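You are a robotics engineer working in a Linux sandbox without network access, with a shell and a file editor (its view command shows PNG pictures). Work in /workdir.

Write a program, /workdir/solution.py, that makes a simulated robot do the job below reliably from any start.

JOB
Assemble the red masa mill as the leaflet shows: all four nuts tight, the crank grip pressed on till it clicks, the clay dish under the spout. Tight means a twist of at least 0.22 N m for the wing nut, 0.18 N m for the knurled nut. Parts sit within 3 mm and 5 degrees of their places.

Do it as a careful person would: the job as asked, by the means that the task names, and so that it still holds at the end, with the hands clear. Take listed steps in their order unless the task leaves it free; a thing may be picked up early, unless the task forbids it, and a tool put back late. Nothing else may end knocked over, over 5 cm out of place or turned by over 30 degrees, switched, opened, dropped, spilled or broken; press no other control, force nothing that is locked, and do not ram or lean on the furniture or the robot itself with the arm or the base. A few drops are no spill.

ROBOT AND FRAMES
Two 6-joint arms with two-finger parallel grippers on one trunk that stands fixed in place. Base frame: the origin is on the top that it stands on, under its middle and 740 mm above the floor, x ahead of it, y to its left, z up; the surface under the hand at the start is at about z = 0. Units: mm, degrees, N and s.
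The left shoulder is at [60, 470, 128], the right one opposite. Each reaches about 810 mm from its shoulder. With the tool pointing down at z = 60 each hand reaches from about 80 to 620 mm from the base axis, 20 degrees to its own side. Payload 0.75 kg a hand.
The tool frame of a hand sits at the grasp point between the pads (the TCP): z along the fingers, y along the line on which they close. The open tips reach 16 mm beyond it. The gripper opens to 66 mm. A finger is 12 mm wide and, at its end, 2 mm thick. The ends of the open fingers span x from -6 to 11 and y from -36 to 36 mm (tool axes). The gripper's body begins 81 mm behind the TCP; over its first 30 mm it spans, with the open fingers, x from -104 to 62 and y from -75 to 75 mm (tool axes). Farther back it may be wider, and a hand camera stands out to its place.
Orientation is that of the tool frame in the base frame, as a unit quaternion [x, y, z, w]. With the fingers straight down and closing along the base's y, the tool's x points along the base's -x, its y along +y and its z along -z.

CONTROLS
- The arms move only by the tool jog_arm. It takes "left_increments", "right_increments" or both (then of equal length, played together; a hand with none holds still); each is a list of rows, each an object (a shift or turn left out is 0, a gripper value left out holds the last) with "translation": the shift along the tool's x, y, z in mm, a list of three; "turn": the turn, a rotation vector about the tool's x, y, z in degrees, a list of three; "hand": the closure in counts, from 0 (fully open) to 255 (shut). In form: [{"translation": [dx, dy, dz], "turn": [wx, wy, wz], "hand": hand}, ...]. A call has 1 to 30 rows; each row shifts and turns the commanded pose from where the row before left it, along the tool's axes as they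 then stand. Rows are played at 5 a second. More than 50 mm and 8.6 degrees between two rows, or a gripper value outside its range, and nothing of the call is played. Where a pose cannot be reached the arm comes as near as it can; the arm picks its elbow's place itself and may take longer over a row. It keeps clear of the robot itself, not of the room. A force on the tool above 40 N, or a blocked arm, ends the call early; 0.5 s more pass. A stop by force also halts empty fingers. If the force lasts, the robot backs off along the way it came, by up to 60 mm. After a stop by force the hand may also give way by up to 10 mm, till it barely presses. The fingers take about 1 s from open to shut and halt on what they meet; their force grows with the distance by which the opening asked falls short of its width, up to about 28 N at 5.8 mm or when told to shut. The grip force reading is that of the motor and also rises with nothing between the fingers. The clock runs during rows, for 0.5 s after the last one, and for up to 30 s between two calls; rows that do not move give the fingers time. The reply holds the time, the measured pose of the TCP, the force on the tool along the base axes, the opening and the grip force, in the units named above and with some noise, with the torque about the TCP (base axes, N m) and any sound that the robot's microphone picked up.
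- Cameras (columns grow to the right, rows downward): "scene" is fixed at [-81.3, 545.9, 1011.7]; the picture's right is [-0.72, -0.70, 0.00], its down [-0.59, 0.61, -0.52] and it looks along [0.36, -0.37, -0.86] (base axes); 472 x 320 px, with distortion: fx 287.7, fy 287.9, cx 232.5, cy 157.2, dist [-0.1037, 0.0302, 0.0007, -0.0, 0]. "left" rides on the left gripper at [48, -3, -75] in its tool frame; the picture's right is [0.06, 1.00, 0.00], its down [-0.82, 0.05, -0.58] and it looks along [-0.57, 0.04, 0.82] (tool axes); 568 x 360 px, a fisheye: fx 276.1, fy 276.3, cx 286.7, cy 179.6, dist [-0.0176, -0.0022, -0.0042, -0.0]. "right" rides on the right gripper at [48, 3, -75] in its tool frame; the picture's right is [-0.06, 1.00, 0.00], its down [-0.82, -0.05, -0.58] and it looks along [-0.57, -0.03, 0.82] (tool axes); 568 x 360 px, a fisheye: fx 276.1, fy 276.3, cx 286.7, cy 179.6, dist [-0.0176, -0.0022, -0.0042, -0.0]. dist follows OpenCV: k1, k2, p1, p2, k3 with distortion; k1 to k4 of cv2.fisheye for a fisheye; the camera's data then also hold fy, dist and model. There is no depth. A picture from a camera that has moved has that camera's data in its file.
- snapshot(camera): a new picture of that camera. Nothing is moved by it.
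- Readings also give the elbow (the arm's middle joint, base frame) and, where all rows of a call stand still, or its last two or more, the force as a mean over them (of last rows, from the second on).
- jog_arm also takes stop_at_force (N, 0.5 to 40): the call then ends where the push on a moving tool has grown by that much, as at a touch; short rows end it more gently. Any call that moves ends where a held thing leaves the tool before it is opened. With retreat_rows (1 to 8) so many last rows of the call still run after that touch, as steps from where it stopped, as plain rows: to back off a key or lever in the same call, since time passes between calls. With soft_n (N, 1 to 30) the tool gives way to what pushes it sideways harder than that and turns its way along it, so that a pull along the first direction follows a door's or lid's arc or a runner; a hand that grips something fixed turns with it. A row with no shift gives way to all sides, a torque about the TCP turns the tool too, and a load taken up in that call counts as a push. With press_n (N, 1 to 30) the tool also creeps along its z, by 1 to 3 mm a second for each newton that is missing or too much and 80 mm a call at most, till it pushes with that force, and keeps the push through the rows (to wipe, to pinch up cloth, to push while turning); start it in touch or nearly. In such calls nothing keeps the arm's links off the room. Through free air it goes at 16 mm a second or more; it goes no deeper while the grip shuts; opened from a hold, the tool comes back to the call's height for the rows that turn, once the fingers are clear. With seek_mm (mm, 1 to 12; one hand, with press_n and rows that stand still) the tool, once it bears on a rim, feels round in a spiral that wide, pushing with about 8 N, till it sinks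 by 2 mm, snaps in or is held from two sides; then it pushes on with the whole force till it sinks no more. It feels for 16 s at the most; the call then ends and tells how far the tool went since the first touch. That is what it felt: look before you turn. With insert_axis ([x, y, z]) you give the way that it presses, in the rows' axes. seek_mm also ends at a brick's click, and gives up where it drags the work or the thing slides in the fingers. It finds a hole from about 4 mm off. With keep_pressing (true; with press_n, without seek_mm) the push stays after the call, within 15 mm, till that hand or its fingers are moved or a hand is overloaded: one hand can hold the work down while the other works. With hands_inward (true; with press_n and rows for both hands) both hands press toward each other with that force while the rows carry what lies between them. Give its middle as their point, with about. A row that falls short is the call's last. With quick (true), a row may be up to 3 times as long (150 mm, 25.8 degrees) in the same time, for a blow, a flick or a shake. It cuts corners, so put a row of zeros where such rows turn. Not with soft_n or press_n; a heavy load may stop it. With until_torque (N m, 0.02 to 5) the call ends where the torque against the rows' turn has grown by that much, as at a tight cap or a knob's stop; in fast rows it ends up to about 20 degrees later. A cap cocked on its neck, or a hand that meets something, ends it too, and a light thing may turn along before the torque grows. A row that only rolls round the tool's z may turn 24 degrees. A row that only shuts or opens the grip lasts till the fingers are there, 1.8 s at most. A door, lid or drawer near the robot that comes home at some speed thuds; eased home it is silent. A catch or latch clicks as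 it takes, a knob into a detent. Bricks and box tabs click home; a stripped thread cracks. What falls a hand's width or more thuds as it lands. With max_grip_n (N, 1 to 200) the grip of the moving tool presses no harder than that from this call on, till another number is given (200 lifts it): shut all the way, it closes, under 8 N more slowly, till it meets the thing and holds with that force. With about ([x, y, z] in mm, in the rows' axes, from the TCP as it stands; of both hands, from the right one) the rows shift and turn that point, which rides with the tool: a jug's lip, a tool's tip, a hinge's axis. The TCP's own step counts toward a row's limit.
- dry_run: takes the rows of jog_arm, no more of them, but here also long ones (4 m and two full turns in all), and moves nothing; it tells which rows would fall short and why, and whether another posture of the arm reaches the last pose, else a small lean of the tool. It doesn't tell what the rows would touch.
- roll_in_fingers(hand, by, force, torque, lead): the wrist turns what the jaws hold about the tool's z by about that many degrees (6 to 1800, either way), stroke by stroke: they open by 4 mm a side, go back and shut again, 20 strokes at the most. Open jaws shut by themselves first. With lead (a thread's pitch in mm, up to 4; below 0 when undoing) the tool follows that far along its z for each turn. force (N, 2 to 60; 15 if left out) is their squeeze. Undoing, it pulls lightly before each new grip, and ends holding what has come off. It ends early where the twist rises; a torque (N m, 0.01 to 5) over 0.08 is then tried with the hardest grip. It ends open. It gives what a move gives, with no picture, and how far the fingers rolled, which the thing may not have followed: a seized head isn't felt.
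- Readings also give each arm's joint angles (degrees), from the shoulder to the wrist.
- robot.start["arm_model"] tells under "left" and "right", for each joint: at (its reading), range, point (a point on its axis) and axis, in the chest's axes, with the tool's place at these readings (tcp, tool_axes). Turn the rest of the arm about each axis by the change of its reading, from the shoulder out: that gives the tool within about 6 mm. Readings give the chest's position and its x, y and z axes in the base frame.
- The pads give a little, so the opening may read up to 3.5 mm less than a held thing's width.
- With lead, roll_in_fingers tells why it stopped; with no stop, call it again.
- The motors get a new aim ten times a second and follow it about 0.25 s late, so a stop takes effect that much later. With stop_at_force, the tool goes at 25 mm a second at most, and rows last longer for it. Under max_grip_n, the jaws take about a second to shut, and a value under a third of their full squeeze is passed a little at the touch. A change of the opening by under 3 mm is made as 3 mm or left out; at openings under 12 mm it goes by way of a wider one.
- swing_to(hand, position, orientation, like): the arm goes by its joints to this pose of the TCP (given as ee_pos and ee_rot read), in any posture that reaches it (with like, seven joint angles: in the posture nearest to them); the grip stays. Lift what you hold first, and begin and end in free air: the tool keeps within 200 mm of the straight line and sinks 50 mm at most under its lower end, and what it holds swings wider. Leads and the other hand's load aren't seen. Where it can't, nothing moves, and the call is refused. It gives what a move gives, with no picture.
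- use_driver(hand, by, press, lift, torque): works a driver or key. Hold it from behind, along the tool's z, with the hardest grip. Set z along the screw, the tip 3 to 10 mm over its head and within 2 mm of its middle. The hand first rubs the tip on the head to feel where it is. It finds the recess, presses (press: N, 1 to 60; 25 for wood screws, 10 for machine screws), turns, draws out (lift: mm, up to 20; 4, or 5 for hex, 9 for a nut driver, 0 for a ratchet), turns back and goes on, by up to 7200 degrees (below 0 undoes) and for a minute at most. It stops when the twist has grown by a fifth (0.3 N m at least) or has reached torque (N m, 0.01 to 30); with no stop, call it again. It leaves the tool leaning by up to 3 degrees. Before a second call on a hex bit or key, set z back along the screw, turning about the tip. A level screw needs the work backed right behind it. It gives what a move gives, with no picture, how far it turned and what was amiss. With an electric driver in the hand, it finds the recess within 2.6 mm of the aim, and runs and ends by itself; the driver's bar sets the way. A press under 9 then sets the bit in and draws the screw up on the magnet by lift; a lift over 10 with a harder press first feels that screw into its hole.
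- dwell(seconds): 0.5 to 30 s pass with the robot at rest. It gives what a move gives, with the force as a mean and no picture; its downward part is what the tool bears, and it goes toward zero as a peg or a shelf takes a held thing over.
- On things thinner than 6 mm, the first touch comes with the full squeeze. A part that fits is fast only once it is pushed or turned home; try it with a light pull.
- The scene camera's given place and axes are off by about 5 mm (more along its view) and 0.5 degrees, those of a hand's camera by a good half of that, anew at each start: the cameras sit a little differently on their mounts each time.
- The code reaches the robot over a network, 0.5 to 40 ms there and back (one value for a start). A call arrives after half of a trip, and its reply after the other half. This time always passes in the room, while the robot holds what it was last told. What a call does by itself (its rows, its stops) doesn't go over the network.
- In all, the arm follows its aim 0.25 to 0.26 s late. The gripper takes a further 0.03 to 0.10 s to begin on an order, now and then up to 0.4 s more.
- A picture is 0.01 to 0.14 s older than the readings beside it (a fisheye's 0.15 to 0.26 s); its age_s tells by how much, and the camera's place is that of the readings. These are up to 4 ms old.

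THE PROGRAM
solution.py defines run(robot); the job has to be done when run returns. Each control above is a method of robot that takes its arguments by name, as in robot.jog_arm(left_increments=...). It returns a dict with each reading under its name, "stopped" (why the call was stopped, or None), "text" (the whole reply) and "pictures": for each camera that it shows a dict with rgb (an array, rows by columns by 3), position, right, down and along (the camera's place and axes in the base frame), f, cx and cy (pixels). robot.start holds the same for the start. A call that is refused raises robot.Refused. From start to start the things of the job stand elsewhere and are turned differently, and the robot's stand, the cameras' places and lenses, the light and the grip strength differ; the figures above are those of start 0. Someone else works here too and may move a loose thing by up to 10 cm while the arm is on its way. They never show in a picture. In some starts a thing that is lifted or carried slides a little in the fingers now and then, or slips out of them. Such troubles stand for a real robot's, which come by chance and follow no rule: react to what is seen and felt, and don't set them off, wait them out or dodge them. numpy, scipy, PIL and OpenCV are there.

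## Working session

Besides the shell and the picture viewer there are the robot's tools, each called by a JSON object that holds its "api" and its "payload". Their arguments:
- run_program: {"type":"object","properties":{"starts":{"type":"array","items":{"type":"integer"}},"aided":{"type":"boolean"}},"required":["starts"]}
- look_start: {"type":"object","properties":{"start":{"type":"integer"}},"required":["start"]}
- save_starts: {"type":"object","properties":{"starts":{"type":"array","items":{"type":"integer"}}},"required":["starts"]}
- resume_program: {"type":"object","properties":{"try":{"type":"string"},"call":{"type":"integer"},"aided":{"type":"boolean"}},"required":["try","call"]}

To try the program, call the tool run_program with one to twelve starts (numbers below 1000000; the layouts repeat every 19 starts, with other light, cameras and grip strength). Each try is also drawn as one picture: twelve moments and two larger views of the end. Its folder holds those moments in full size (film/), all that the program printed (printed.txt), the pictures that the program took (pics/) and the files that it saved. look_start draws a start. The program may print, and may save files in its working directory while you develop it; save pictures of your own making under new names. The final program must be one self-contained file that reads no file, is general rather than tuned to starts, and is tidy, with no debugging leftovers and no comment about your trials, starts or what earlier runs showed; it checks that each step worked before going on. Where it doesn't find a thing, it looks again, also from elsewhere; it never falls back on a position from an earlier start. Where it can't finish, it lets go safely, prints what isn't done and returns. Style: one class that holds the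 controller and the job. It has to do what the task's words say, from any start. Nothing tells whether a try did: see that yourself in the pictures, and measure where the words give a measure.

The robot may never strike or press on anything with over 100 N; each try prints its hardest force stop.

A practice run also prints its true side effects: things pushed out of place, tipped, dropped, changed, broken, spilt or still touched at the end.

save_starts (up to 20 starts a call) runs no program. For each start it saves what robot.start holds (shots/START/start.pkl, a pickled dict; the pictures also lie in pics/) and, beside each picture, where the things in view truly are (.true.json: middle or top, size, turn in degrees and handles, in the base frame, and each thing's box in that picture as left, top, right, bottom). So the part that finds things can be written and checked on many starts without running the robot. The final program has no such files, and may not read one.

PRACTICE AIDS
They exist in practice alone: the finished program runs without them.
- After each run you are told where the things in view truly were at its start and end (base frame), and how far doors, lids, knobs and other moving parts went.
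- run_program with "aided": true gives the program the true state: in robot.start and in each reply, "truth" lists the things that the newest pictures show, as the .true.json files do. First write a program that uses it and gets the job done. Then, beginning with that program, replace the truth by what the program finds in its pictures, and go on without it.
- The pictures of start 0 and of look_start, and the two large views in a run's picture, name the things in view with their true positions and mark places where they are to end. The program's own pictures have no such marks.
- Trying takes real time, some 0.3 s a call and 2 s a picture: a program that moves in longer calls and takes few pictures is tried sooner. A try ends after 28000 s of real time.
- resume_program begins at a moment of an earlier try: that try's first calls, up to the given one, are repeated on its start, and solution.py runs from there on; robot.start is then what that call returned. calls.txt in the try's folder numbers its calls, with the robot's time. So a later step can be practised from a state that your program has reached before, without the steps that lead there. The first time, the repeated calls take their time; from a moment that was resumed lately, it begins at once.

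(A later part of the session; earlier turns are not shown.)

```bash
cd /workdir; sed -n 860,1280p src/g_job.py
```

```text
        circle = [radius * direction(36 * i) + 1.8 * (-1) ** i * UP for i in range(11)] + [0]
        tools = [self.carrying(thing, max(height, held - 5) + trim[2], aside + trim * (1, 1, 0) + each) for each in circle]
        way = [arm.joints_for(tool, 0) for tool in tools]
        if all(joints is not None for joints in way):
            self.glide(arm, way, 7, 1, arm.lead_for(-3 * UP, thing.where()[:3, 3]), (1, 0, 1, 1, 1, 1))
            self.belief.loosen((thing, 'place'), spread(0.3, 0.3, 1.2, 0.8, 0.8, 0.5))
            off = self.offset(thing)[:3, 3] - (*aside[:2], held)
            trim[:] = np.clip(trim - (0.4 * off[0], 0.4 * off[1], max(off[2] - 0.3, 0)), (-2, -2, -6), 2)
        return self.lower(arm, thing, height, aside=aside)

    def descend(self, arm, thing, height):
        """Lowers a held part in stages, stops where it stays held up, and returns the height that it gets to."""
        now = self.offset(thing)[2, 3]
        for stage in np.linspace(now, height, int(abs(now - height) // 14) + 2)[1:]:
            now = self.lower(arm, thing, stage, 6)
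            if now > stage + 6:
                now = self.rub(arm, thing, stage, 1, np.zeros(3), np.zeros(3))
            if now > stage + 4:
                return self.lower(arm, thing, now - 1)
        return now

    def enter(self, arm, thing, gate):
        """Feels a held part into a narrow fit, trying farther and farther from where the cameras put it.

        A part that only crept down is looked at again, as it may have slid up in the fingers instead."""
        trim = np.zeros(3)
        for attempt in range(9):
            aside = 0.8 * np.sqrt(attempt) * direction(137.5 * attempt) + UP * 1.2 * wrap(attempt, 3) * bool(thing.period)
            self.hold_over(arm, thing, gate + 5, 1.0)
            self.check_hold(arm, thing)
            self.hold_over(arm, thing, gate + 4, aside=aside)
            heights = [self.lower(arm, thing, gate - 7, aside=aside)]
            for radius in (1, -2, 2, -3.2):
                if heights[-1] > gate - 3 - (radius == 1):
                    heights.append(self.rub(arm, thing, gate - 7, radius, aside, trim))
            if len(heights) > 2 and gate - 3 >= heights[-1] > heights[-2] - 2:
                self.check_hold(arm, thing)
            if self.offset(thing)[2, 3] <= gate - 3:
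                return
            self.lower(arm, thing, gate + 4, aside=aside)
        raise Trouble(f'the {thing.name} does not go in')

    def insert(self, arm, thing):
        """Takes a held part down to where it is let go; if it sticks on the way, it enters its last fit anew."""
        goal, gates = thing.way.drop or thing.perch - 2, thing.gates
        for slack in (6, 7.5, 9, 10.5):
            for gate in gates:
                self.enter(arm, thing, gate)
            if thing.onto == 'crank' and self.descend(arm, thing, 4) < 11:
                self.swing_crank(arm)
            if self.descend(arm, thing, goal) < goal + slack:
                return
            gates = gates[-1:]
        raise Trouble(f'the {thing.name} sticks above its seat')

    def bring(self, arm, thing):
        goal = shifted(self.seat_of(thing, thing.perch), thing.way.approach)
        tool = goal @ inverse(thing.place)
        self.travel(arm, goal @ thing.way.grip.tool if arm.joints_for(tool, 0) is None else tool)
        self.watch(self.other(arm), thing)
        self.check_hold(arm, thing)

    def ratings(self, views, thing, heights):
        """How well the views bear out that a part sits at each of these heights over its seat."""
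        for view in views:
            self.locate(view, self.mill)
        fits = [[view.fit(thing.shape, inverse(view.eye()) @ self.seat_of(thing, height), spread(1, 1, 1.5, 1.5, 1.5, 3),
                          self.hiders(view, thing), 2) for view in views] for height in heights]
        return np.array([max([fit.support for fit in row if fit], default=0) for row in fits])

    def inspect(self, thing):
        """Makes sure that a part that was let go has come to rest on its seat, and is neither hung up over it nor gone."""
        heights = list(range(round(thing.perch), round(max(thing.perch, thing.way.drop)) + 13, 6))
        heights += [gate for gate in thing.gates if gate > heights[-1] + 3]
        ratings = np.zeros(len(heights))
        for turn in (None, 25, -25):
            snapshots = map(self.snapshot, self.arms) if turn is None else [self.photograph(self.left, thing.place[:3, 3], 220, turn)]
            views = [self.view(snapshot) for snapshot in snapshots if snapshot]
            ratings = np.maximum(ratings, self.ratings(views, thing, heights))
            if ratings[0] > max(0.3, ratings.max() - 0.1):
                break
        else:
            self.put(thing, self.seat_of(thing, heights[ratings.argmax()]) if ratings.max() > 0.35 else None)
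            self.unseat(thing)
        if thing.leeway is not None:
            self.belief.loosen((thing, 'place'), thing.leeway)
            for view in views:
                self.locate(view, thing)
        if np.linalg.norm(self.offset(thing)[:2, 3]) > thing.allowance:
            self.unseat(thing)

    @staticmethod
    def unseat(thing):
        """A part that has missed its seat has to be taken again from where it is."""
        thing.seated, thing.rest = False, 0 if thing.place is None else thing.place[2, 3]
        raise Trouble(f'the {thing.name} has not come to rest on its seat')

    def fit(self, thing):
        """Takes a part to its seat from above, unless it has been let go there, and looks how it sits."""
        if not thing.seated:
            arm = self.fetch(thing)
            self.bring(arm, thing)
            self.insert(arm, thing)
            self.let_go(arm, thing, self.seat_of(thing, thing.perch), SEATED)
            thing.seated = True
            self.leave(arm)
        self.inspect(thing)

    def place_dish(self, dish):
        """Takes the dish in under the spout from the front, just clear of the table, and shifts it till it stands right."""
        if dish.seated:
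            return self.inspect(dish)
        arm, aside = self.fetch(dish), np.zeros(3)
        self.bring(arm, dish)
        for shift in (dish.way.approach * (0.8, 0.8, 0), 0):
            self.settle(arm, shifted(self.seat_of(dish, 5), shift) @ inverse(dish.place), dish.place[:3, 3], 1.5)
        self.belief.loosen((arm, 'bias'), spread(2, 2, 1, 0.2, 0.2, 0.2))
        for attempt in range(7):
            if attempt:
                self.set_fingers(arm, 0)
                self.believe(dish, inverse(arm.tool()) @ dish.place, IN_HAND, arm)
                self.hold_over(arm, dish, 4, 1, aside)
            self.check_hold(arm, dish)
            self.hold_over(arm, dish, 0.5, aside=aside)
            self.let_go(arm, dish, self.seat_of(dish), spread(3, 3, 0.3, 0.2, 0.2, 0))
            self.look([self.other(arm), arm], [self.mill, dish])
            error = self.offset(dish)[:3, 3] * (1, 1, 0)
            if np.linalg.norm(error) < 1.3 + 0.1 * attempt:
                break
            aside = np.clip(aside - 0.6 * error, -4, 4)
        dish.seated = True
        self.set_fingers(arm, 18)
        self.leave(arm)
        self.inspect(dish)

    # Screwing ----------------------------------------------------------------------------------

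    def wrench_posture(self, arm, nut, point, width, stroke):
        """The joints at which a stroke of the wrist around a point can begin, with the hand as upright as may be."""
        obstacles, best = self.obstacles(arm, [nut]), (np.inf, None)
        for lean, azimuth in [(0, 0), *itertools.product(range(4, 25, 4), range(0, 360, 15))]:
            joints = arm.joints_for(pose(point, tool_axes(azimuth, lean)) @ pose(-TIP), 1)
            if joints is not None and lean / 4 < best[0]:
                rolls = [np.r_[joints[:5], roll] for roll in range(-170, 171, 10)]
                gaps = np.array([self.hand_gap(arm, obstacles, each, width, 4, 12) for each in rolls])
                for end in range(stroke // 10, len(rolls)):
                    cost = lean / 4 + 100 / max(gaps[end - stroke // 10:end + 1].min(), 0.1) ** 2 + (45 / joints[2]) ** 4
                    best = min(best, (cost, rolls[end]), key=lambda option: option[0])
        if best[0] > 15:
            raise Trouble(f'there is no room to turn the {nut.name}')
        return best[1]

    def roll(self, arm, end, width=None, shift=(0, 0, 0), **options):
        """Turns the wrist to an angle; True if the torque stopped it.

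        With a width the fingers are set to it first. Without one they grip the work and turn about their own middle."""
        pivot, step = (PINCH, 8.4) if width is None else (np.eye(4), 24)
        first = arm.aim + np.r_[np.linalg.solve(arm.levers(arm.joints, arm.tool()[:3, 3])[:3].T, shift), 0, 0, 0]
        count = int(abs(end - first[5]) // step) + 1
        rows = [] if width is None else [{'hand': closure(width)}] + self.rows(arm, [first])
        rows += [{'turn': [0, 0, (first[5] - end) / count]}] * count
        reply = self.order('jog_arm', **{arm.side + '_increments': rows}, about=pivot[:3, 3].tolist(), **options)
        stopped = reply['stopped'] or ''
        aim = arm.solve(spun(arm.forward(first) @ pivot, first[5] - (arm.joints[5] if stopped else end)) @ inverse(pivot))
        if aim is None or 'force' in stopped or 'out of reach' in reply['text']:
            self.take_over(arm)
            raise Trouble(f'the {arm.side} hand is held up as it turns')
        arm.aim = aim
        if stopped:
            self.take_over(arm, aim)
        return 'torque' in stopped

    def twist(self, arm):
        """The torque with which the hand turns clockwise about its own axis."""
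        return np.dot(self.reply[arm.side + '_wrist_torque'], -arm.tool()[:3, 2])

    def stroke(self, arm, end, torque, width=None):
        """Turns clockwise to an angle of the wrist and returns the highest twist; ends early at a torque or a slip."""
        careful, peak = 0, 0
        for _ in range(40):
            if careful:
                self.roll(arm, max(arm.aim[5] - 4, end), width)
                careful -= self.twist(arm) < torque / 2
            elif self.roll(arm, end, width, until_torque=0.7 * torque):
                careful = 5
            peak = max(peak, self.twist(arm))
            if peak >= torque or self.twist(arm) < peak - 0.15 or arm.width < 8 or arm.aim[5] < end + 3:
                break
        return peak

    def aim_at(self, arm, nut):
        """Looks where a nut is before the fingers, and how its wings are turned if it has any."""
        self.belief.loosen((arm, 'bias'), spread(0.4, 0.4, 0.3, 0.05, 0.05, 0.05))
        view = self.view(self.snapshot(arm))
        self.locate(view, self.mill)
        if nut.period:
            into, doubt = inverse(view.eye()), spread(1.2, 1.2, 2.5, 0.3, 0.3, 8)
            fits = [view.fit(nut.shape, into @ spun(nut.place, turn), doubt, self.hiders(view, nut), 2) for turn in range(0, 180, 15)]
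            best = max(filter(None, fits), key=lambda fit: fit.support, default=None)
            if best and best.support > 0.3:
                self.believe(nut, upright(*nut.place[:3, 3], yaw_of(view.eye() @ best.place)), spread(0.4, 0.4, 2, 0.3, 0.3, 5))
                self.locate(view, nut)

    def straddle(self, arm, nut, point):
        """Puts the open fingers around a nut, and returns the posture from which strokes begin."""
        posture = self.wrench_posture(arm, nut, point, 42, 220)
        tool = arm.tool(posture)
        self.travel(arm, tool @ pose((0, 0, -26)), 42, rest=2)
        self.aim_at(arm, nut)
        self.settle(arm, tool, TIP, 0.8, 10)
        self.take_over(arm)
        return posture

    def wind_back(self, arm, nut, posture, point):
        """Opens the fingers and turns them back till they are beside a nut's wings again."""
        wings = heading(inverse(arm.tool(posture))[:3, :3] @ nut.place[:3, 0])
        self.roll(arm, posture[5] - max(wrap(wings - 80, 180) + 80, 0), 42, 0.6 * (point - carry(arm.tool(), TIP)))

    def follow(self, arm, nut, slack):
        """After a stroke a wing nut is half a turn lower, and trails the fingers by their slack and the wrist's give."""
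        nut.perch = max(nut.perch - 0.5, 0)
        wings = heading(arm.tool()[:3, :3] @ direction(-slack - 40 * self.twist(arm)))
        nut.place = upright(*self.seat_of(nut, nut.perch)[:3, 3], wings)

    def run_down(self, nut):
        """Turns a wing nut most of the way down by half turns, with the half-open fingers as two pins."""
        arm, point = self.left, self.seat_of(nut, 11)[:3, 3]
        self.park(self.right)
        posture = self.straddle(arm, nut, point)
        while nut.perch > 0.5:
            self.wind_back(arm, nut, posture, point)
            twist = self.stroke(arm, posture[5] - 215, 0.25, 18)
            self.follow(arm, nut, 35)
            if twist >= 0.25:
                self.take_over(arm)
                break
        self.set_fingers(arm, 42)
        self.leave(arm)

    def pinch_hub(self, arm, point):
        """Shuts the fingers on a wing nut's hub: higher up if they catch on the plate, lower down if they pass over the hub."""
        for _ in range(4):
            self.set_fingers(arm, 22)
            self.steer(arm, PINCH[:3, 3], point, 0.8)
            self.set_fingers(arm, 0)
            if 11 < arm.width < 16:
                return True
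            point = point + UP * (2 if arm.width > 11 else -2)
        return False

    def tighten_wing_nut(self, nut, give):
        """Turns a wing nut by its hub till it stands a firm twist, having given way by no more than an angle."""
        arm, point = self.left, self.seat_of(nut, 11)[:3, 3]
        posture = self.straddle(arm, nut, point)
        for _ in range(14):
            self.wind_back(arm, nut, posture, point)
            first, twist = arm.joints[5], 0
            if self.pinch_hub(arm, point - 3.5 * UP):
                twist = self.stroke(arm, posture[5] - 215, 0.5)
                self.follow(arm, nut, 5)
            held, firm = 11 < arm.width < 17, twist > 0.45 and first - arm.joints[5] < give
            self.take_over(arm)
            if not held:
                posture = self.straddle(arm, nut, point)
                continue
            self.set_fingers(arm, 42)
            if firm:
                return self.leave(arm)
            self.glide(arm, [np.r_[posture[:5], arm.joints[5]]], 4, rest=1)
            self.aim_at(arm, nut)
        raise Trouble('a wing nut does not get tight')

    # The crank ---------------------------------------------------------------------------------

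    def find_crank(self, arms):
        """Looks where the crank points, which a touch may have changed."""
        crank = self.named['crank']
        self.belief.loosen((crank, 'place'), spread(0.3, 0.3, 0.5, 1, 1, 4))
        if crank not in self.look(arms, [self.mill, crank]):
            raise Trouble('the crank is not in sight')

    def swing_crank(self, arm):
        """With a hand on the peg, brings the crank level and into the leaflet's direction."""
        crank, goal, axes = self.named['crank'], self.mill.place @ CRANK_PLACE, arm.tool()[:3, :3]
        hold, level = carry(inverse(arm.tool()) @ crank.place, PEG), upright(*goal[:3, 3], yaw_of(crank.place))
        for share in np.linspace(0, 1, int(abs(yaw_of(inverse(level) @ goal)) // 8) + 2):
            self.slide(arm, pose(carry(between(level, goal, share), PEG), axes) @ pose(-hold), 6)
        self.steer(arm, hold, carry(goal, PEG), 1.5)
        self.believe(crank, goal, SEATED)

    def take_crank(self, arm):
        """Takes the crank's peg from the side."""
        crank, obstacles = self.named['crank'], self.obstacles(arm)
        tools = [pose(carry(crank.place, PEG), tool_axes(yaw_of(self.mill.place @ CRANK_PLACE) + turn, lean)) @ inverse(PINCH)
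                 for turn in (0, -10, -20) for lean in (-55, -60)]
        tool = min(tools, key=lambda tool: self.strain(arm, obstacles, tool, 21))
        self.travel(arm, self.hover(arm, tool, 21), 21, rest=2)
        self.find_crank([arm])
        self.close_in(arm, pose(carry(crank.place, PEG), tool[:3, :3]) @ inverse(PINCH), 7)
        self.swing_crank(arm)
        self.take_over(arm)

    def tighten_knurled_nut(self, nut):
        """The right hand keeps the spindle from turning, by the crank, while the left one screws the nut down.

        The nut is tight once a second firm stroke in a row hardly turns it, or the fingers keep slipping at that twist."""
        arm, firm, tight = self.left, 0, False
        self.fit(nut)
        self.park(arm)
        self.take_crank(self.right)
        posture = self.straddle(arm, nut, self.seat_of(nut, nut.perch + 8)[:3, 3])
        for _ in range(22):
            point = self.seat_of(nut, nut.perch + 8)[:3, 3]
            self.roll(arm, posture[5], 40, 0.6 * (point - carry(arm.tool(), TIP)))
            self.settle(arm, pose(point, arm.tool(posture)[:3, :3]) @ inverse(PINCH), PINCH[:3, 3], 1.5)
            self.take_over(arm, arm.idle_aim() + arm.lead_for(-3 * UP, point))
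            self.set_fingers(arm, 0)
            if not 22 < arm.width < 30:
                raise Trouble('the knurled nut is not between the fingers')
            first = arm.joints[5]
            firm = firm + 1 if self.stroke(arm, posture[5] - 215, 0.33) > 0.27 and 22 < arm.width < 27.6 else 0
            tight = firm >= (2 if first - arm.joints[5] < 60 else 4)
            self.take_over(arm)
            nut.perch = max(nut.perch - 0.5, 0)
            self.believe(nut, self.seat_of(nut, nut.perch), SEATED)
            if tight:
                break
        for each, width in ((arm, 40), (self.right, 21)):
            self.set_fingers(each, width)
            self.leave(each)
        if not tight:
            raise Trouble('the knurled nut does not get tight')
        self.find_crank(self.arms)

    def press_grip(self, grip):
        """Pushes on the crank grip with shut fingers, harder and harder, till it snaps on."""
        corner, options = np.array([9.0, 0, 16]), []
        for arm, lean in itertools.product(self.arms, range(10, 46, 5)):
            top = carry(grip.place, (0, 0, 42))
            tool = pose(top, tool_axes(self.bearing(arm, top), lean)) @ pose(-corner)
            options.append((lean / 10 + self.strain(arm, self.obstacles(arm, self.arms), raised(tool, 22), 0), arm, tool))
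        _, arm, tool = min(options, key=lambda option: option[0])
        self.park(self.other(arm))
        self.travel(arm, raised(tool, 22), 0, rest=2)
        self.belief.loosen((grip, 'place'), spread(2, 2, 0.5, 0.5, 0.5, 0))
        self.look([arm], [self.mill, grip])
        self.settle(arm, pose(carry(grip.place, (0, 0, 45)), tool[:3, :3]) @ pose(-corner), corner, 1)
        self.take_over(arm)
        aims, top = [arm.aim], carry(self.mill.place @ CRANK_PLACE, PEG)
        while 'snap' not in self.heard and self.reply[arm.side + '_force'][2] < 32 and len(aims) < 12:
            at = carry(arm.tool(), corner)
            levers = arm.levers(arm.joints, at).T * (1, 1, 1, 0, 1, 0)
            aims.append(arm.aim + arm.lead_for(-4 * UP, at) + np.linalg.pinv(levers) @ np.clip((top - at) * (0.6, 0.6, 0), -2, 2))
            self.play(arm, aims[-1:], rest=2)
        self.play(arm, aims[::-1])
        self.slide(arm, raised(arm.tool(), 22), 6)
        if 'snap' not in self.heard:
            raise Trouble('the crank grip does not click')

    # The job -----------------------------------------------------------------------------------

    def recover(self, put_back=False, giving_up=False):
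        """After trouble: learns whether a part is still held, and gets both hands out into the open."""
        for arm in self.arms:
            self.take_over(arm)
            thing = arm.load
            if thing and (arm.width < 0.5 or abs(arm.width - thing.way.grip.width) > 6):
                thing.seated = thing.way.final and np.linalg.norm(self.offset(thing)[:2, 3]) < 10
                self.believe(thing, self.seat_of(thing, thing.perch) if thing.seated else None, SEATED)
            if not arm.load:
                self.set_fingers(arm, min(arm.width + 10, OPEN))
            self.leave(arm)
            if arm.load and (giving_up or put_back and thing.name != 'spindle' and thing.way.start[2, 3] < 45):
                self.set_down(arm, thing, thing.way.start)

    def persist(self, step):
        """Tries a step a few times; True once it has worked."""
        for attempt in range(6):
            try:
                if attempt:
                    self.recover(put_back=attempt % 2 == 0)
                step()
                return True
            except Exception as trouble:
                print('Trouble:', trouble)
        return False

    def steps(self):
        """The job in the order of the leaflet."""
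        nuts = [thing for thing in self.things if thing.name == 'wing nut']
        yield 'finding the mill and its parts', self.get_ready
        for thing in self.things[2:-1]:
            yield f'fitting the {thing.name}', functools.partial(self.fit, thing)
            if thing is nuts[-1]:
                # All three go most of the way down first, so that the plate stays level; then twice round.
                for nut in nuts:
                    yield 'running the wing nuts down', functools.partial(self.run_down, nut)
                for give, nut in itertools.product((360, 55), nuts):
                    yield 'tightening the wing nuts', functools.partial(self.tighten_wing_nut, nut, give)
            elif thing.name == 'knurled nut':
                yield 'tightening the knurled nut', functools.partial(self.tighten_knurled_nut, thing)
            elif thing.name == 'crank grip':
                yield 'pressing the crank grip on', functools.partial(self.press_grip, thing)
        yield 'putting the dish under the spout', functools.partial(self.place_dish, self.things[-1])
        yield 'taking the hands away', lambda: [self.park(arm) for arm in self.arms]

    def run(self):
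        steps = list(self.steps())
        while steps and self.persist(steps[0][1]):
            steps.pop(0)
        if steps:
            self.persist(lambda: self.recover(giving_up=True))
            self.persist(steps[-1][1])
            print('Not done:', '; '.join(dict.fromkeys(title for title, _ in steps)))
        else:
            print('The mill is assembled.')
```

```bash
cd /workdir; cat src/e_parts.py; cat tools/exp.py; cat tools/devjob.py; nproc
```

```text
# ----------------------------------------------------------------------------------------------
# The mill and its parts. Each has its origin in the middle of its underside, with z up.
# ----------------------------------------------------------------------------------------------

STUDS = [86.3 * direction(angle) for angle in (0, 120, 240)]
ROUND = range(0, 360, 15)
SQUARE = (0, 90, 180, 270)
CRANK_PLACE = upright(0, 0, 204.7, -90)     # in the leaflet the crank points to the right, along the bridge
PEG = np.array([110.5, 0, 21])              # the middle of the crank's peg

# Redness, blueness and lightness beside the table's, and how widely each may differ.
BRASS = (0.37, -0.5, -0.35), (0.15, 0.25, 0.6)
WOOD = (0.31, -0.16, -0.04), (0.12, 0.15, 0.3)
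GREY = (0.13, 0.07, 0), (0.07, 0.09, 0.4)
BLACK = (0.1, 0.14, -0.95), (0.08, 0.1, 0.35)
BROWN = (0.57, -0.2, -0.25), (0.2, 0.17, 0.4)
RED = (0.9, 0, -0.65), (0.3, 0.15, 0.4)
TELLING = ('dish', 'gasket', 'bridge', 'bronze bush', 'nylon bush', 'block', 'upper plate', 'hopper', 'grinding plate', 'wiper',
           'crank', 'crank grip', 'knurled nut', 'worm', 'wing nut', 'spindle', 'washer')


def mill_shape():
    shape = Shape().turned([(11, 47), (11, 61), (59.8, 61), (59.8, 89.8), (70, 89.8), (70, 92.8), (75, 92.8), (74, 89.8),
                            (74, 50), (40, 50), (40, 8.2)], rings=(1, 3, 6, 8), flanks=(7,))
    for stud in STUDS:
        shape.turned([(0, 116), (2.8, 116), (2.8, 89.1)], stud[:2], rings=(1,))
        shape.turned([(0, 89.1), (13.2, 89.1), (13.2, 75), (0, 75)], stud[:2], rings=(1,))
    for side in (1, -1):
        shape.turned([(0, 198.7), (4, 198.7), (4, 180.7), (7.3, 180.7), (7.3, 23), (13, 23), (13, 8.2)], (0, side * 108.3),
                     rings=(1, 3), flanks=(1, 3))
        shape.box((-11.9, side * 121.7, 0), (11.9, side * 142.1, 6.1))
    return shape.box((-51.4, -121.7, 0), (51.4, 121.7, 8.2)).box((-103, -30, 50), (-66, 30, 74), edges='')


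def block_shape():
    return Shape().box((-69, -34.8, 0), (30, 34.8, 27)).box((-53.6, -24.4, 27), (-43.4, 24.4, 36.5))


def bush_shape(flange, body, length):
    profile = [(6.2, 0), (body, 0), (body, length), (flange, length), (flange, length + 10), (7.5, length + 10),
               (6.2, length + 8.7), (6.2, 0)]
    return Shape().turned(profile, rings=(1, 3, 4, 6), flanks=(1, 3))


def spindle_shape():
    shape = Shape().turned([(0, 182), (2.9, 182), (2.9, 166.4)], rings=(1,))
    shape.turned([(0, 153.2), (6, 153.2), (6, 90)], rings=(1,)).turned([(0, 0), (6, 0), (6, 20)], rings=(1,))
    shape.box((-7, -7, 20), (7, 7, 87.5), edges='z').square(14, 87.5)
    return shape.box((-4.1, -4.1, 153.2), (4.1, 4.1, 166.4), edges='z').square(8.2, 166.4)


def wiper_shape():
    shape = Shape().turned([(0, 9), (16.2, 9), (16.2, 18), (0, 18)]).square(14.4, 18)
    for angle in SQUARE:
        shape.box((16.5, -1.7, 0), (56, 1.7, 18), upright(0, 0, 0, angle))
    return shape


def plate_shape():
    return Shape().turned([(0, 0), (50, 0), (50, 10), (14.8, 10), (14.8, 24), (0, 24)], rings=(1, 2, 4)).square(14.4, 24)


def worm_shape():
    shape = Shape().turned([(0, 0), (12.4, 0), (12.4, 34), (0, 34)]).square(14.2, 34)
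    for height in (2, 8.5, 15, 21.5, 28):
        shape.turned([(12.4, height), (16.5, height)], rings=())
    return shape


def upper_shape():
    shape = Shape().turned([(20.7, 0), (73.5, 0), (73.5, 10), (26.5, 10), (26.5, 30), (20.7, 30), (20.7, 0)],
                           rings=(1, 2, 4, 5), flanks=(3,))
    for stud in STUDS:
        shape.turned([(3.6, 0), (11.6, 0), (11.6, 10), (3.6, 10), (3.6, 0)], stud[:2], rings=(2, 3), flanks=())
    return shape


def wing_nut_shape():
    shape = Shape().turned([(3.1, 0), (6.8, 0), (6.8, 10.3), (3.1, 10.3), (3.1, 0)], rings=(1, 2, 3), flanks=(1,))
    wing = np.array([(6.8, 0, 2.8), (11.8, 0, 5.8), (16.3, 0, 11.3), (16.3, 0, 16.6), (14.5, 0, 18.4), (8.9, 0, 18.4),
                     (6.8, 0, 10.3)])
    for end in (1, -1):
        faces = [wing * (end, 1, 1) + (0, side, 0) for side in (1.8, -1.8)]
        shape.path(*faces[0]).path(*faces[1]).path(faces[0][3], faces[1][3]).solid(np.vstack(faces))
    return shape


def bridge_shape():
    shape = Shape().turned([(10.3, 0), (18.5, 0), (18.5, 14), (11.3, 14), (10.3, 13), (10.3, 0)], rings=(1, 2, 4), flanks=(1,))
    for end in (1, -1):
        shape.turned([(4.3, 0), (11.9, 0), (11.9, 14), (5.3, 14), (4.3, 13), (4.3, 0)], (end * 108, 0), (1, 2, 4), (1,))
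        shape.box((end * 15, -9, 1), (end * 100, 9, 12.5), edges='x')
    return shape


def crank_shape():
    shape = Shape().turned([(0, 0), (14, 0), (14, 14), (0, 14)]).square(8.6, 14).box((12, -6.6, 0), (100, 6.6, 8.2), edges='x')
    return shape.turned([(0, 0), (12.4, 0), (12.4, 8.9), (3.6, 8.9), (3.6, 29.5), (0, 29.5)], (110.5, 0), rings=(1, 2, 4))


def ring_shape(inner, outer, height):
    return Shape().turned([(inner, 0), (outer, 0), (outer, height), (inner, height), (inner, 0)], rings=(1, 2, 3), flanks=())


def hopper_shape():
    return Shape().turned([(27, 0), (30, 0), (30, 20), (63, 70), (60.5, 70), (27, 20), (27, 0)], rings=(1, 3, 4, 5), flanks=(1, 2))


def knurled_nut_shape():
    return Shape().turned([(0, 0), (13.7, 0), (13.7, 13), (8, 16), (0, 17)], rings=(1, 2), flanks=(1,))


def grip_shape():
    return Shape().turned([(0, 0), (11.6, 0), (11.7, 23), (13.9, 33.3), (9, 42), (0, 42)], rings=(1, 3, 4), flanks=(1, 2, 3))


def dish_shape():
    return Shape().turned([(0, 0), (34, 0), (46, 10), (55, 39), (52, 39), (43, 12), (32, 4), (0, 4)], rings=(2, 3, 4), flanks=(2,))


Grip = collections.namedtuple('Grip', 'cost tool width')


def holds(width, point, leans, azimuths=(0,), spins=ROUND, slant=0, cost=0, short=0):
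    """Grips whose fingertips reach down to a point, or stop short of it, with a cost that grows along the list of leans."""
    grips = []
    for (rank, lean), azimuth, spin in itertools.product(enumerate(leans), azimuths, spins):
        pinch = pose(point + UP * (4 * np.cos(lean * DEG) + 5 * abs(np.sin(lean * DEG))), tool_axes(azimuth, lean))
        tipped = pose(point, rotation((slant * DEG, 0, 0))) @ pose(np.negative(point))
        grips.append(Grip(cost + rank / 2, upright(0, 0, 0, spin) @ tipped @ pinch @ inverse(raised(PINCH, short)), width))
    return grips


@dataclasses.dataclass(eq=False, repr=False)
class Thing:
    """A part: its looks, how it is held and fitted, and its place in the base frame or in a hand."""

    name: str
    shape: Shape
    colour: tuple
    period: float = 0           # the turn after which it looks the same; 0 if it is round
    grips: list = ()
    onto: str = 'mill'          # what it is fitted to
    seat: np.ndarray = None     # its place on that
    turns: tuple = ROUND        # the turns at which it fits its seat
    gates: tuple = ()           # heights over the seat at which it enters a narrow fit
    perch: float = 0            # the height over the seat at which it rests before it is screwed or pressed home
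    drop: float = 0             # how far above the seat the fingers may have to let go
    leeway: np.ndarray = None   # how it may lean or shift on its seat
    allowance: float = np.inf   # how far off its seat it may seem, if no narrow fit guides it there
    rest: float = 0             # its height as it lies ready
    stand: tuple = None         # what it lies ready on, and where on that
    tilts: tuple = ()           # the angles at which it may come to lie when it falls over
    place: np.ndarray = None
    holder: Arm = None
    way: 'Way' = None           # how it is being brought to its seat
    turn: float = 0
    seated: bool = False
    misses: tuple = ()          # the spots at which a close look did not show it

    def __post_init__(self):
        self.fine, self.coarse = self.shape.cloud(3), self.shape.cloud(8)
        self.size = np.linalg.norm(self.coarse, axis=1).max()
        turns = [rotation((tilt * DEG, 0, 0)) for tilt in (0, *self.tilts)]
        self.poses = [pose(-UP * (self.fine @ turn[2]).min(), turn) for turn in turns]

    def where(self):
        return self.place if self.holder is None else self.holder.tool() @ self.place


def make_things():
    """The mill, the block that the spindle stands in, and the parts in the order of the leaflet.

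    The costly grips are for parts that have fallen on the table."""
    any_lean, steep = (0, 10, -10, 20, -20, 30, 40, 45, -35, -45), (-45, -40, 45, 50, -50, 40, 35, 55, 30, 20)
    sideways, from_below = (90, -90, 65, -65), (135, -135, 160, -160)
    bronze_grips = holds(31, (0, 0, 15), any_lean) + holds(31, (0, 0, 12), sideways, cost=9) + holds(21, (0, 0, 3), from_below, cost=9)
    nylon_grips = holds(29, (0, 0, 17), any_lean) + holds(29, (0, 0, 14), sideways, cost=9) + holds(19, (0, 0, 4), from_below, cost=9)
    spindle_grips = (holds(13, (0, 0, 72), (55, 50, 60, 65), spins=SQUARE)
                     + holds(13, (0, 0, 72), (55, 60, 65, 90, -90), spins=SQUARE, cost=4, short=2.5)
                     + holds(13, (0, 0, 45), sideways, spins=SQUARE, cost=9, short=2.5))
    worm_grips = holds(32, (0, 0, 17), steep) + holds(32, (0, 0, 12), sideways, cost=9)
    gasket_grips = holds(9, (0, 64.6, -1), any_lean, (0, 180)) + holds(9, (0, 64.6, 2.2), any_lean, (0, 180), cost=3)
    wing_nut_grips = [grip for spin in (0, 15, -15, 30, -30, 45, -45)
                      for grip in holds(13, (0, 0, 3), any_lean, (0, 180), (spin,), cost=(spin / 25) ** 2)]
    wing_nut_grips += holds(13, (0, 0, 3), (55, 65), (0, 180), (0, 25, -25, 45, -45), cost=9)
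    wing_nut_grips += holds(32, (0, 0, 8), (45, -45, 65, -65), (90, 270), (0,), cost=9, short=2.5)
    wing_nut_grips += holds(32, (0, 0, 8), (90, -90), (90, 270), (0,), cost=10)
    hopper_grips = holds(2, (0, 52.8, 56.7), (0, 10, -10), (0, 180), slant=-33.5)
    hopper_grips += holds(2, (0, 52.8, 56.7), (30, -30, 50, -50), (0, 180), slant=-33.5, cost=9)
    crank_grips = [grip for x in (26, 50, 80) for grip in holds(13, (x, 0, 3), any_lean, (0, 180), (0,), cost=x / 13 - 2)]
    crank_grips += holds(7, (110.5, 0, 12), any_lean, range(0, 360, 30), (0,), cost=6)
    bridge_grips = holds(36, (0, 0, 4), any_lean, spins=(0, 180)) + holds(36, (0, 0, 4), any_lean, spins=(-30, 30, 150, 210), cost=2)
    return [
        Thing('mill', mill_shape(), RED, 360),
        Thing('block', block_shape(), WOOD, 360),
        Thing('bronze bush', bush_shape(15.7, 10.6, 12), BRASS, 0, bronze_grips,
              'mill', upright(0, 0, 49), gates=(12,), tilts=(67, 90, 180)),
        Thing('spindle', spindle_shape(), GREY, 90, spindle_grips,
              'mill', upright(0, 0, 49, 28), SQUARE, (21.5,), leeway=spread(0.5, 0.5, 0, 1.5, 1.5, 3.5),
              stand=('block', upright(0, 0, 7)), tilts=(90,)),
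        Thing('wiper', wiper_shape(), GREY, 90, holds(31, (0, 0, 9), steep, (45,), SQUARE),
              'spindle', upright(0, 0, 14), SQUARE, (139, 74), drop=50),
        Thing('grinding plate', plate_shape(), GREY, 90, holds(29, (0, 0, 13), steep),
              'spindle', upright(0, 0, 32), SQUARE, (121, 56), drop=40),
        Thing('worm', worm_shape(), GREY, 90, worm_grips,
              'spindle', upright(0, 0, 56), SQUARE, (97, 32), drop=20, tilts=(90,)),
        Thing('gasket', ring_shape(59.8, 69.5, 4), BROWN, 0, gasket_grips,
              'mill', upright(0, 0, 90), drop=10, leeway=spread(2.5, 2.5, 1, 0.7, 0.7, 0), allowance=4.5, rest=14),
        Thing('upper plate', upper_shape(), GREY, 120, holds(53, (0, 0, 14), steep),
              'mill', upright(0, 0, 94), (0, 120, 240), (45, 22)),
        *(Thing('wing nut', wing_nut_shape(), BRASS, 180, wing_nut_grips,
                'mill', pose(stud + UP * 104), gates=(11.7,), perch=6, tilts=(90,)) for stud in STUDS),
        Thing('hopper', hopper_shape(), GREY, 0, hopper_grips,
              'mill', upright(0, 0, 104), gates=(20,), tilts=(64.8,)),
        Thing('bridge', bridge_shape(), RED, 180, bridge_grips,
              'mill', upright(0, 0, 180.2, 90), (0, 180), (18,)),
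        Thing('nylon bush', bush_shape(14.7, 9.6, 14), BLACK, 0, nylon_grips,
              'spindle', upright(0, 0, 131.2), gates=(34.7, 21.3, 14), tilts=(70, 90, 180)),
        Thing('crank', crank_shape(), GREY, 360, crank_grips,
              'spindle', upright(0, 0, 155.7), SQUARE, (26.3, 10.7), leeway=spread(0.5, 0.5, 0, 2, 2, 3.5)),
        Thing('washer', ring_shape(3.4, 11.9, 3), GREY, 0, holds(23, (0, 0, -2), any_lean) + holds(23, (0, 0, 2.2), any_lean, cost=3),
              'spindle', upright(0, 0, 169.7), gates=(12.3,), drop=8, stand=('block', upright(-48.5, 0, 37))),
        Thing('knurled nut', knurled_nut_shape(), BLACK, 0, holds(27, (0, 0, 4), any_lean) + holds(27, (0, 0, 2), sideways, cost=9),
              'spindle', upright(0, 0, 172.7), gates=(11.3,), perch=5, tilts=(90,)),
        Thing('crank grip', grip_shape(), BROWN, 0, holds(24, (0, 0, 16), any_lean) + holds(24, (0, 0, 16), sideways, cost=9),
              'crank', upright(110.5, 0, 8.9), gates=(20.6,), tilts=(86,)),
        Thing('dish', dish_shape(), BROWN, 0, holds(3, (0, 49.3, 25), (0, 10, 20, -10), (0, 180), slant=-17),
              'mill', upright(-120, 0, 0), leeway=spread(2, 2, 0.5, 0.3, 0.3, 0), allowance=2.6),
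    ]
exec(open('/workdir/tools/devjob.py').read())
import glob,re
def start_no(): return int(re.search(r'start(\d+)',os.getcwd()).group(1))
def describe(T):
    z=T[:3,2]; lean=np.degrees(np.arccos(-z[2])); return '%s%.0f@%.0f'%('-' if T[2,0]>0.01 else '',lean,heading(z) if lean>1 else heading(-T[:3,0]))
def guard(f):
    def run(robot):
        box={}
        try: f(robot,box)
        except Exception:
            traceback.print_exc(file=sys.stdout,limit=-2)
            if 's' in box: vars(box['s']).pop('roll',0); save(box['s'],'fail.pkl')
        if 's' in box: pickle.dump(box['s'].moves,open('moves.pkl','wb'))
    return run
def tw(p): t=to_twist(p); return np.r_[t[:3],t[3:]/DEG].round(1)
def take(s,arm,th,goals,drop=0):
    for _ in range(3):
        start=s.lying(th); c,grip,goal,d=s.choose(arm,th,start,goals,drop)
        s.say(th.name,arm.side,'cost %.1f'%c,describe(start@grip),'->',describe(goal@grip),'drop',d)
        s.travel(arm,s.hover(arm,start@grip,th.width+12),th.width+12,rest=2)
        if not s.sight(arm,th): raise Trouble('not seen')
        s.say(' seen',tw(inverse(start)@th.place))
        if span(start,s.lying(th))<35: break
    s.grasp(arm,th,grip); s.say(' held w %.1f'%arm.width,tw(grip@th.place))
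    return goal,d

def begin(robot,box,path=None):
    s=box['s']=Dev.resume(robot,path or f'/workdir/v/found{start_no()}.pkl'); s.floor=0; s.keep=True
    if not getattr(s,'newmill',0): s.mill.place=raised(s.mill.place,-2); s.newmill=1
    if path is None:
        for a in s.arms: a.sag=np.zeros(6)
    return s

def take_part(s,arm,th):
    th.turn=0; base=s.seat_of(th)
    goal,d=take(s,arm,th,[spun(base,t) for t in th.turns],th.drop)
    th.turn=yaw_of(inverse(base)@goal); th.stand=None; th.let=d
    return d
def F(s,arm): return np.array(s.reply[arm.side+'_force'])
def bring(s,arm,th):
    rise=s.headroom(s.obstacles(arm),th,s.seat_of(th))
    s.travel(arm,s.seat_of(th,rise)@inverse(th.place)); s.watch(s.other(arm)); s.say('rise %.0f'%rise,s.check_hold(arm,th),tw(s.offset(th)))
def gate(s,arm,th,g):
    s.hold_over(arm,th,g+5,1.0); ok=s.check_hold(arm,th); s.hold_over(arm,th,g+3); s.say('gate',g,ok,tw(s.offset(th)),F(s,arm))
    h=s.lower(arm,th,g-6); s.say(' ->',tw(s.offset(th)),F(s,arm)); return h<g-2.5
def seat(s,arm,th,d=0):
    s.lower(arm,th,d-2 if d==0 else d,6); s.say('seat',tw(s.offset(th)),F(s,arm))
    s.let_go(arm,th,s.seat_of(th),spread(.5,.5,1,.3,.3,2)); s.say('let go',arm.width)
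def truth(s,name):
    t=s.robot.truth.get(name); return t and {k:v for k,v in t.items() if k in('middle','turn','turned','tilt','turn_deg')}
def load_view(s,path):
    import json
    p=json.load(open(path[:-4]+'.json')); p['rgb']=cv2.imread(path)[:,:,::-1]
    arm=s.left if 'left' in path.split('/')[-1] else s.right
    reading=camera_pose(p)@inverse(arm.given_mount); j=arm.solve(reading)
    return s.view((p,arm,j,arm.width)),j

def tr(s,name,cam='right',high=True):
    r=s.robot.snapshot(camera=cam)
    return [(t['centre'],t['yaw'],t['tilt'],t['foot_top_z']) for t in r['truth'] if t['name']==name and (not high or t['centre'][2]>50)]
def TQ(s,arm): return np.array(s.reply[arm.side+'_wrist_torque'])

WANT={'bronze bush':49,'mill spindle':49,'masa wiper':63,'grinding plate':81,'feed worm':105,'ring gasket':90,'upper plate':94,'corn hopper':104,'bearing bridge':180,'nylon bush':180,'mill crank':203.5,'crank washer':218,'knurled nut':221,'crank grip':211.5,'clay dish':0,'wing nut':104}
def verdict(s):
    for cam in ('left','right','scene'): s.robot.snapshot(camera=cam)
    bad=[]
    for n,t in s.robot.truth.items():
        k=n.rstrip('012')
        if k not in WANT: continue
        c=np.array(t['centre'][:2])-(395,90); r=np.hypot(*c)
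        off={'upper plate':abs(r-12.5),'mill crank':abs(r-54.5),'crank grip':abs(r-111),'wing nut':abs(r-86.5),'clay dish':np.hypot(*(c+(120,0)))}.get(k,r)
        if off>3 or abs(t['foot_top_z'][0]-WANT[k])>2.5 or t['tilt']>3 or (k=='mill crank' and abs(t['yaw']+90)>5): bad.append((n,t['centre'],t['foot_top_z'][0],t['tilt'],t['yaw']))
    return bad
def quiet(f):
    def run(robot):
        import contextlib
        box={}
        with open('out.txt','w',buffering=1) as o, contextlib.redirect_stdout(o):
            try:
                f(robot,box)
                if 'truth' in robot.start: print('VERDICT',verdict(box['s']))
            except Exception:
                traceback.print_exc(file=sys.stdout,limit=-4)
                if 's' in box: save(box['s'],'fail.pkl')
        L=open('out.txt').read().split('\n'); print(sum('Trouble' in l for l in L),'troubles;',' / '.join(l[:110] for l in L[-3:]))
    return run
import os; os.environ['OPENBLAS_NUM_THREADS']='1'; os.environ['OMP_NUM_THREADS']='1'
import sys,types,traceback
exec(open('/workdir/tools/dev.py').read()); cv2.setNumThreads(0)
import io
class Counted:
    def __init__(s,robot): s._l=[]; s._r=robot; s.start=robot.start; s.Refused=robot.Refused; s.n=0; s.t=0; s.real=0; s.truth={}; s.note(robot.start)
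    def note(s,r):
        s.t=r.get('time_s',s.t); w=0
        s.last=r.get('truth') or getattr(s,'_l',[]); s._l=s.last
        for t in r.get('truth') or []:
            n=t['name']
            if n=='wing nut': n+=str(w); w+=1
            s.truth[n]=t
    def __getattr__(s,name):
        def f(**kw):
            t=time.time(); s.n+=1; r=getattr(s._r,name)(**kw); s.real+=time.time()-t; s.note(r)
            for l in r.get('text','').split('\n'):
                if any(w in l.lower() for w in ('sound','click','thud','crack','heard','microph')): print(f'[{s.n} {s.t:.0f}s] SOUND',name,l[:200],[k for k in r if not k.startswith(('left','right','chest','head','text','pictures','truth','time_s','stopped'))],flush=True)
            return r
        return f
class P(pickle.Pickler):
    def persistent_id(s,o):
        if isinstance(o,Counted): return 'robot'
        if isinstance(o,type) and o.__name__ in ('Grip','Way','Arm','Thing','Shape','Belief','Dev','MillAssembler','Fit','View','Exp') : return o.__name__
class U(pickle.Unpickler):
    def persistent_load(s,k): return s.robot if k=='robot' else globals().get(k,Dev)
def save(o,path):
    with open(path,'wb') as f: P(f).dump(o)
def load(path,robot=None):
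    with open(path,'rb') as f: u=U(f); u.robot=robot; return u.load()
def fmt(p): return '%s yaw %.1f tilt %.1f'%(p[:3,3].round(1),yaw_of(p),tilt_of(p))
def describe(T):
    z=T[:3,2]; lean=np.degrees(np.arccos(-z[2])); return '%s%.0f@%.0f'%('-' if T[2,0]>0.01 else '',lean,heading(z) if lean>1 else heading(-T[:3,0]))
def tw(p): t=to_twist(p); return np.r_[t[:3],t[3:]/DEG].round(1)
class Dev(MillAssembler):
    verbose=True; keep=True
    def __init__(s,robot):
        super().__init__(Counted(robot)); s.moves=[]; s.fits=[]; s.newmill=1
    def say(s,*a): print(f'[{s.robot.n} {s.robot.t:.0f}s]',*a,flush=True); s.log('#',*a)
    def log(s,*a):
        with open('log.txt','a') as f: print(f'[{s.robot.n} {s.robot.t:.0f}s]',*a,file=f)
    def order(s,control,**kw):
        if s.robot.real>getattr(s,'limit',4200): raise RuntimeError('out of real time')
        r=super().order(control,**kw)
        if control!='jog_arm' or r['stopped'] or 'sound' in r or any(w in r['text'] for w in ('click','thud','crack','reach')): s.log(control,r['stopped'],{k:v for k,v in r.items() if not k.startswith(('left_','right_','chest','head','text','pictures','truth','time_s','stopped'))},'|'.join(l for l in r['text'].split('\n') if not l.startswith(('left_','right_','chest','head','time_s')))[:500])
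        return r
    def glide(s,arm,way,pace,rest=0,lead=None,led=1):
        q0,aim0,sag0=arm.joints,arm.aim,arm.sag
        super().glide(arm,way,pace,rest,lead,led)
        s.moves.append((s.robot.n,arm.side,q0,aim0,sag0,way[-1],way[-2] if len(way)>1 else q0,arm.aim,arm.joints,lead is None,arm.load and arm.load.name,s.reply[arm.side+'_force'],s.reply[arm.side+'_wrist_torque']))
    def bring(s,arm,th):
        if th.name in getattr(s,'drops',[]): s.drops.remove(th.name); s.dropping=int(np.random.default_rng(s.robot.n).integers(8,27))
        super().bring(arm,th)
    def play(s,arm,aims,*a,**k):
        n=getattr(s,'dropping',0)
        if not n: return super().play(arm,aims,*a,**k)
        s.dropping=0; rows=s.rows(arm,aims); n=min(n,len(rows)-6); rows=rows[:n+2]; rows[n]['hand']=closure(arm.width+12); th=arm.load
        s.order('jog_arm',**{arm.side+'_increments':rows}); s.take_over(arm); s.say(' DROP',th.name,'row',n,'at',th.where()[:3,3].round()); s.set_fingers(arm,0)
        s.robot.snapshot(camera='scene'); s.say('  lies',[(t['centre'],t['tilt']) for t in s.robot.last if th.name.split()[-1] in t['name'] and th.name.split()[0] in t['name'] and np.linalg.norm(th.where()[:2,3]-t['centre'][:2])<150])
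        raise Trouble('dropped')
    def snapshot(s,arm):
        r=super().snapshot(arm); r[0]['n']=s.robot.n; return r
    def view(s,snapshot):
        v=MillAssembler.view(snapshot); v.rgb=snapshot[0]['rgb']; v.n=snapshot[0].get('n',0); return v
    def locate(s,view,thing,least=0.35,**kw):
        before=inverse(view.eye())@thing.where(); dep=s.dependence(view,thing); got=[]; orig=view.fit
        def fit(*a,**k): got.append((orig(*a,**k),a)); return got[-1][0]
        view.fit=fit; sur=[]; so=s.belief.surprise; s.belief.surprise=lambda *a:(sur.append(so(*a)),sur[-1])[1]
        try: r=super().locate(view,thing,least,**kw)
        finally: del view.fit; del s.belief.surprise
        f=got[-1][0] if got else None
        if f is None: s.log('fit',view.n,view.arm.side[0],thing.name,'hidden'); return r
        d=to_twist(inverse(before)@f.place)
        s.log('fit',view.n,view.arm.side[0],thing.name,'OK' if r else 'REJ','sup %.2f n %d sur %.1f'%(f.support,len(f.points),sur[-1] if sur else -1),'d',np.r_[d[:3],d[3:]/DEG].round(1),'dist %.0f'%np.linalg.norm(f.place[:3,3]))
        if s.keep:
            uv=view.project(carry(f.place,f.points)); c=(uv.max(0)+uv.min(0))/2; h=max((uv.max(0)-uv.min(0)).max()/2*1.3,25)
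            im=draw(view,[(uv,(255,0,255) if r else (0,0,255))],(c[0],c[1],h),400); cv2.putText(im,'%d%s %s %.2f'%(view.n,view.arm.side[0],thing.name,f.support),(4,14),0,0.5,(0,255,255))
            os.makedirs('fits',exist_ok=True); cv2.imwrite('fits/%04d_%s.jpg'%(view.n,thing.name.replace(' ','_')),im)
        return r
    def lower(s,arm,th,height,*a,**k):
        b=s.offset(th); r=super().lower(arm,th,height,*a,**k); t=lambda p:np.r_[to_twist(p)[:3],to_twist(p)[3:]/DEG].round(1)
        if height<b[2,3]: s.log('  lower',round(height,1),t(b),'->',t(s.offset(th)),np.array(s.reply[arm.side+'_force']))
        return r
    def plan(s,th):
        w=super().plan(th); th=w.thing; s.say(th.name,th.place[:2,3].round(),w.arm.side[0],'%.1f'%w.cost,describe(s.lying(th)@w.grip.tool),'->',describe(w.goal@w.grip.tool),'drop',w.drop,'' if w.final else 'stage %s tilt %.0f>%.0f'%(w.goal[:2,3].round(),tilt_of(w.start),tilt_of(w.goal))); return w
    def grasp(s,th,way):
        try: super().grasp(th,way)
        finally: s.log('held',way.arm.width,th.holder and tw(way.grip.tool@th.place))
    def find(s,arm,th):
        s.say(' FIND',th.name); super().find(arm,th); s.say(' found',fmt(th.place))
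    def enter(s,arm,th,g):
        n=len(s.moves); s.rubs=[]
        try: super().enter(arm,th,g)
        finally: s.say(' gate',g,'moves',len(s.moves)-n,' '.join(s.rubs[-12:]),tw(s.offset(th)))
    def descend(s,arm,th,h):
        s.rubs=[]; r=super().descend(arm,th,h); s.say(' down',round(h,1),' '.join(s.rubs),tw(s.offset(th)),s.reply[arm.side+'_force']); return r
    def inspect(s,th):
        super().inspect(th); s.say(' inspect',tw(s.offset(th)),s.true(th))
    def ratings(s,views,th,hs):
        r=super().ratings(views,th,hs); s.say(' ratings',(r*100).astype(int)); return r
    def rub(s,arm,th,h,radius,*a):
        b=s.offset(th)[2,3]; r=super().rub(arm,th,h,radius,*a); s.rubs=getattr(s,'rubs',[])+['%.0f>%.0f'%(b,r)]; s.log('  rub',radius,round(b,1),'->',round(r,1),'trim',a[-1].round(1)); return r
    def allow_for_slip(s,views,th):
        p=th.place; t=time.process_time(); super().allow_for_slip(views,th)
        if th.place is not p: s.say(' SLIP',tw(th.place@inverse(p)))
        if time.process_time()-t>0.5: s.log('slip search %.1f s'%(time.process_time()-t))
    def orient(s,view,th,*a,**k):
        p=th.place; super().orient(view,th,*a,**k); s.log('  orient',round(yaw_of(inverse(p)@th.place),1))
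    def true(s,th):
        key={'spindle':'mill spindle','wiper':'masa wiper','worm':'feed worm','gasket':'ring gasket','hopper':'corn hopper','bridge':'bearing bridge','crank':'mill crank','washer':'crank washer','dish':'clay dish'}.get(th.name,th.name)
        return [(t['centre'][:2],t['foot_top_z'],t['yaw'],t['tilt']) for t in s.robot.last if t['name']==key and np.linalg.norm(th.where()[:2,3]-t['centre'][:2])<70]
    def persist(s,step):
        s.at=getattr(s,'at',0)
        if s.at: s.checkpoint('%02d'%s.at)
        ok=super().persist(step); s.at+=1; pickle.dump(s.moves,open('moves.pkl','wb')); return ok
    def recover(s,**k):
        s.say(' RECOVER',k,[(a.width,a.load and a.load.name) for a in s.arms]); super().recover(**k)
    def steps(s):
        return list(super().steps())[getattr(s,'at',0):getattr(s,'until',99)]
    def stroke(s,arm,end,torque,width=None):
        q=arm.joints[5]; r=super().stroke(arm,end,torque,width); s.log('stroke',width or 0,'T %.2f by %.0f q6 %.0f w %.1f'%(r,q-arm.joints[5],arm.joints[5],arm.width),np.array(s.reply[arm.side+'_force']))
        if r>0.24: s.say(' twist %.2f by %.0f w %.1f'%(r,q-arm.joints[5],arm.width))
        return r
    def set_fingers(s,arm,width):
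        t=s.robot.t; super().set_fingers(arm,width)
        if width==0 or s.robot.t-t>4: s.log('fingers',width,'->',arm.width,'%.1f s'%(s.robot.t-t),carry(inverse(s.mill.place)@arm.tool(),PINCH[:3,3]).round(1),describe(arm.tool()),'yz %.2f'%arm.tool()[2,1],s.reply[arm.side+'_grasp_force'],np.array(s.reply[arm.side+'_force']))
    def checkpoint(s,name):
        s.absolute=s.robot.n+getattr(s,'base',0); save(s,f'ck_{name}.pkl'); s.say('ck',name,'call',s.robot.n+getattr(s,'base',0),'cpu %.0f real %.0f'%(time.process_time(),s.robot.real))
    @classmethod
    def resume(cls,robot,path):
        s=load(path,Counted(robot)); s.__class__=cls; s.reply=robot.start; s.moves=[]; s.heard=getattr(s,'heard',''); s.base=getattr(s,'absolute',0)
        for a in s.arms: a.read(robot.start)
        new=make_things(); s.draw=np.random.default_rng(0)
        for a,b in zip(s.things,new):
            for k,v in vars(b).items():
                if k not in ('place','holder','seated')+(('way','perch') if 'way' in vars(a) else ())+(('turn',) if 'turn' in vars(a) else ())+(('stand','rest') if 'gates' in vars(a) and k in ('stand','rest') and a.place is not None else ()): setattr(a,k,v)
        return s
2
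```

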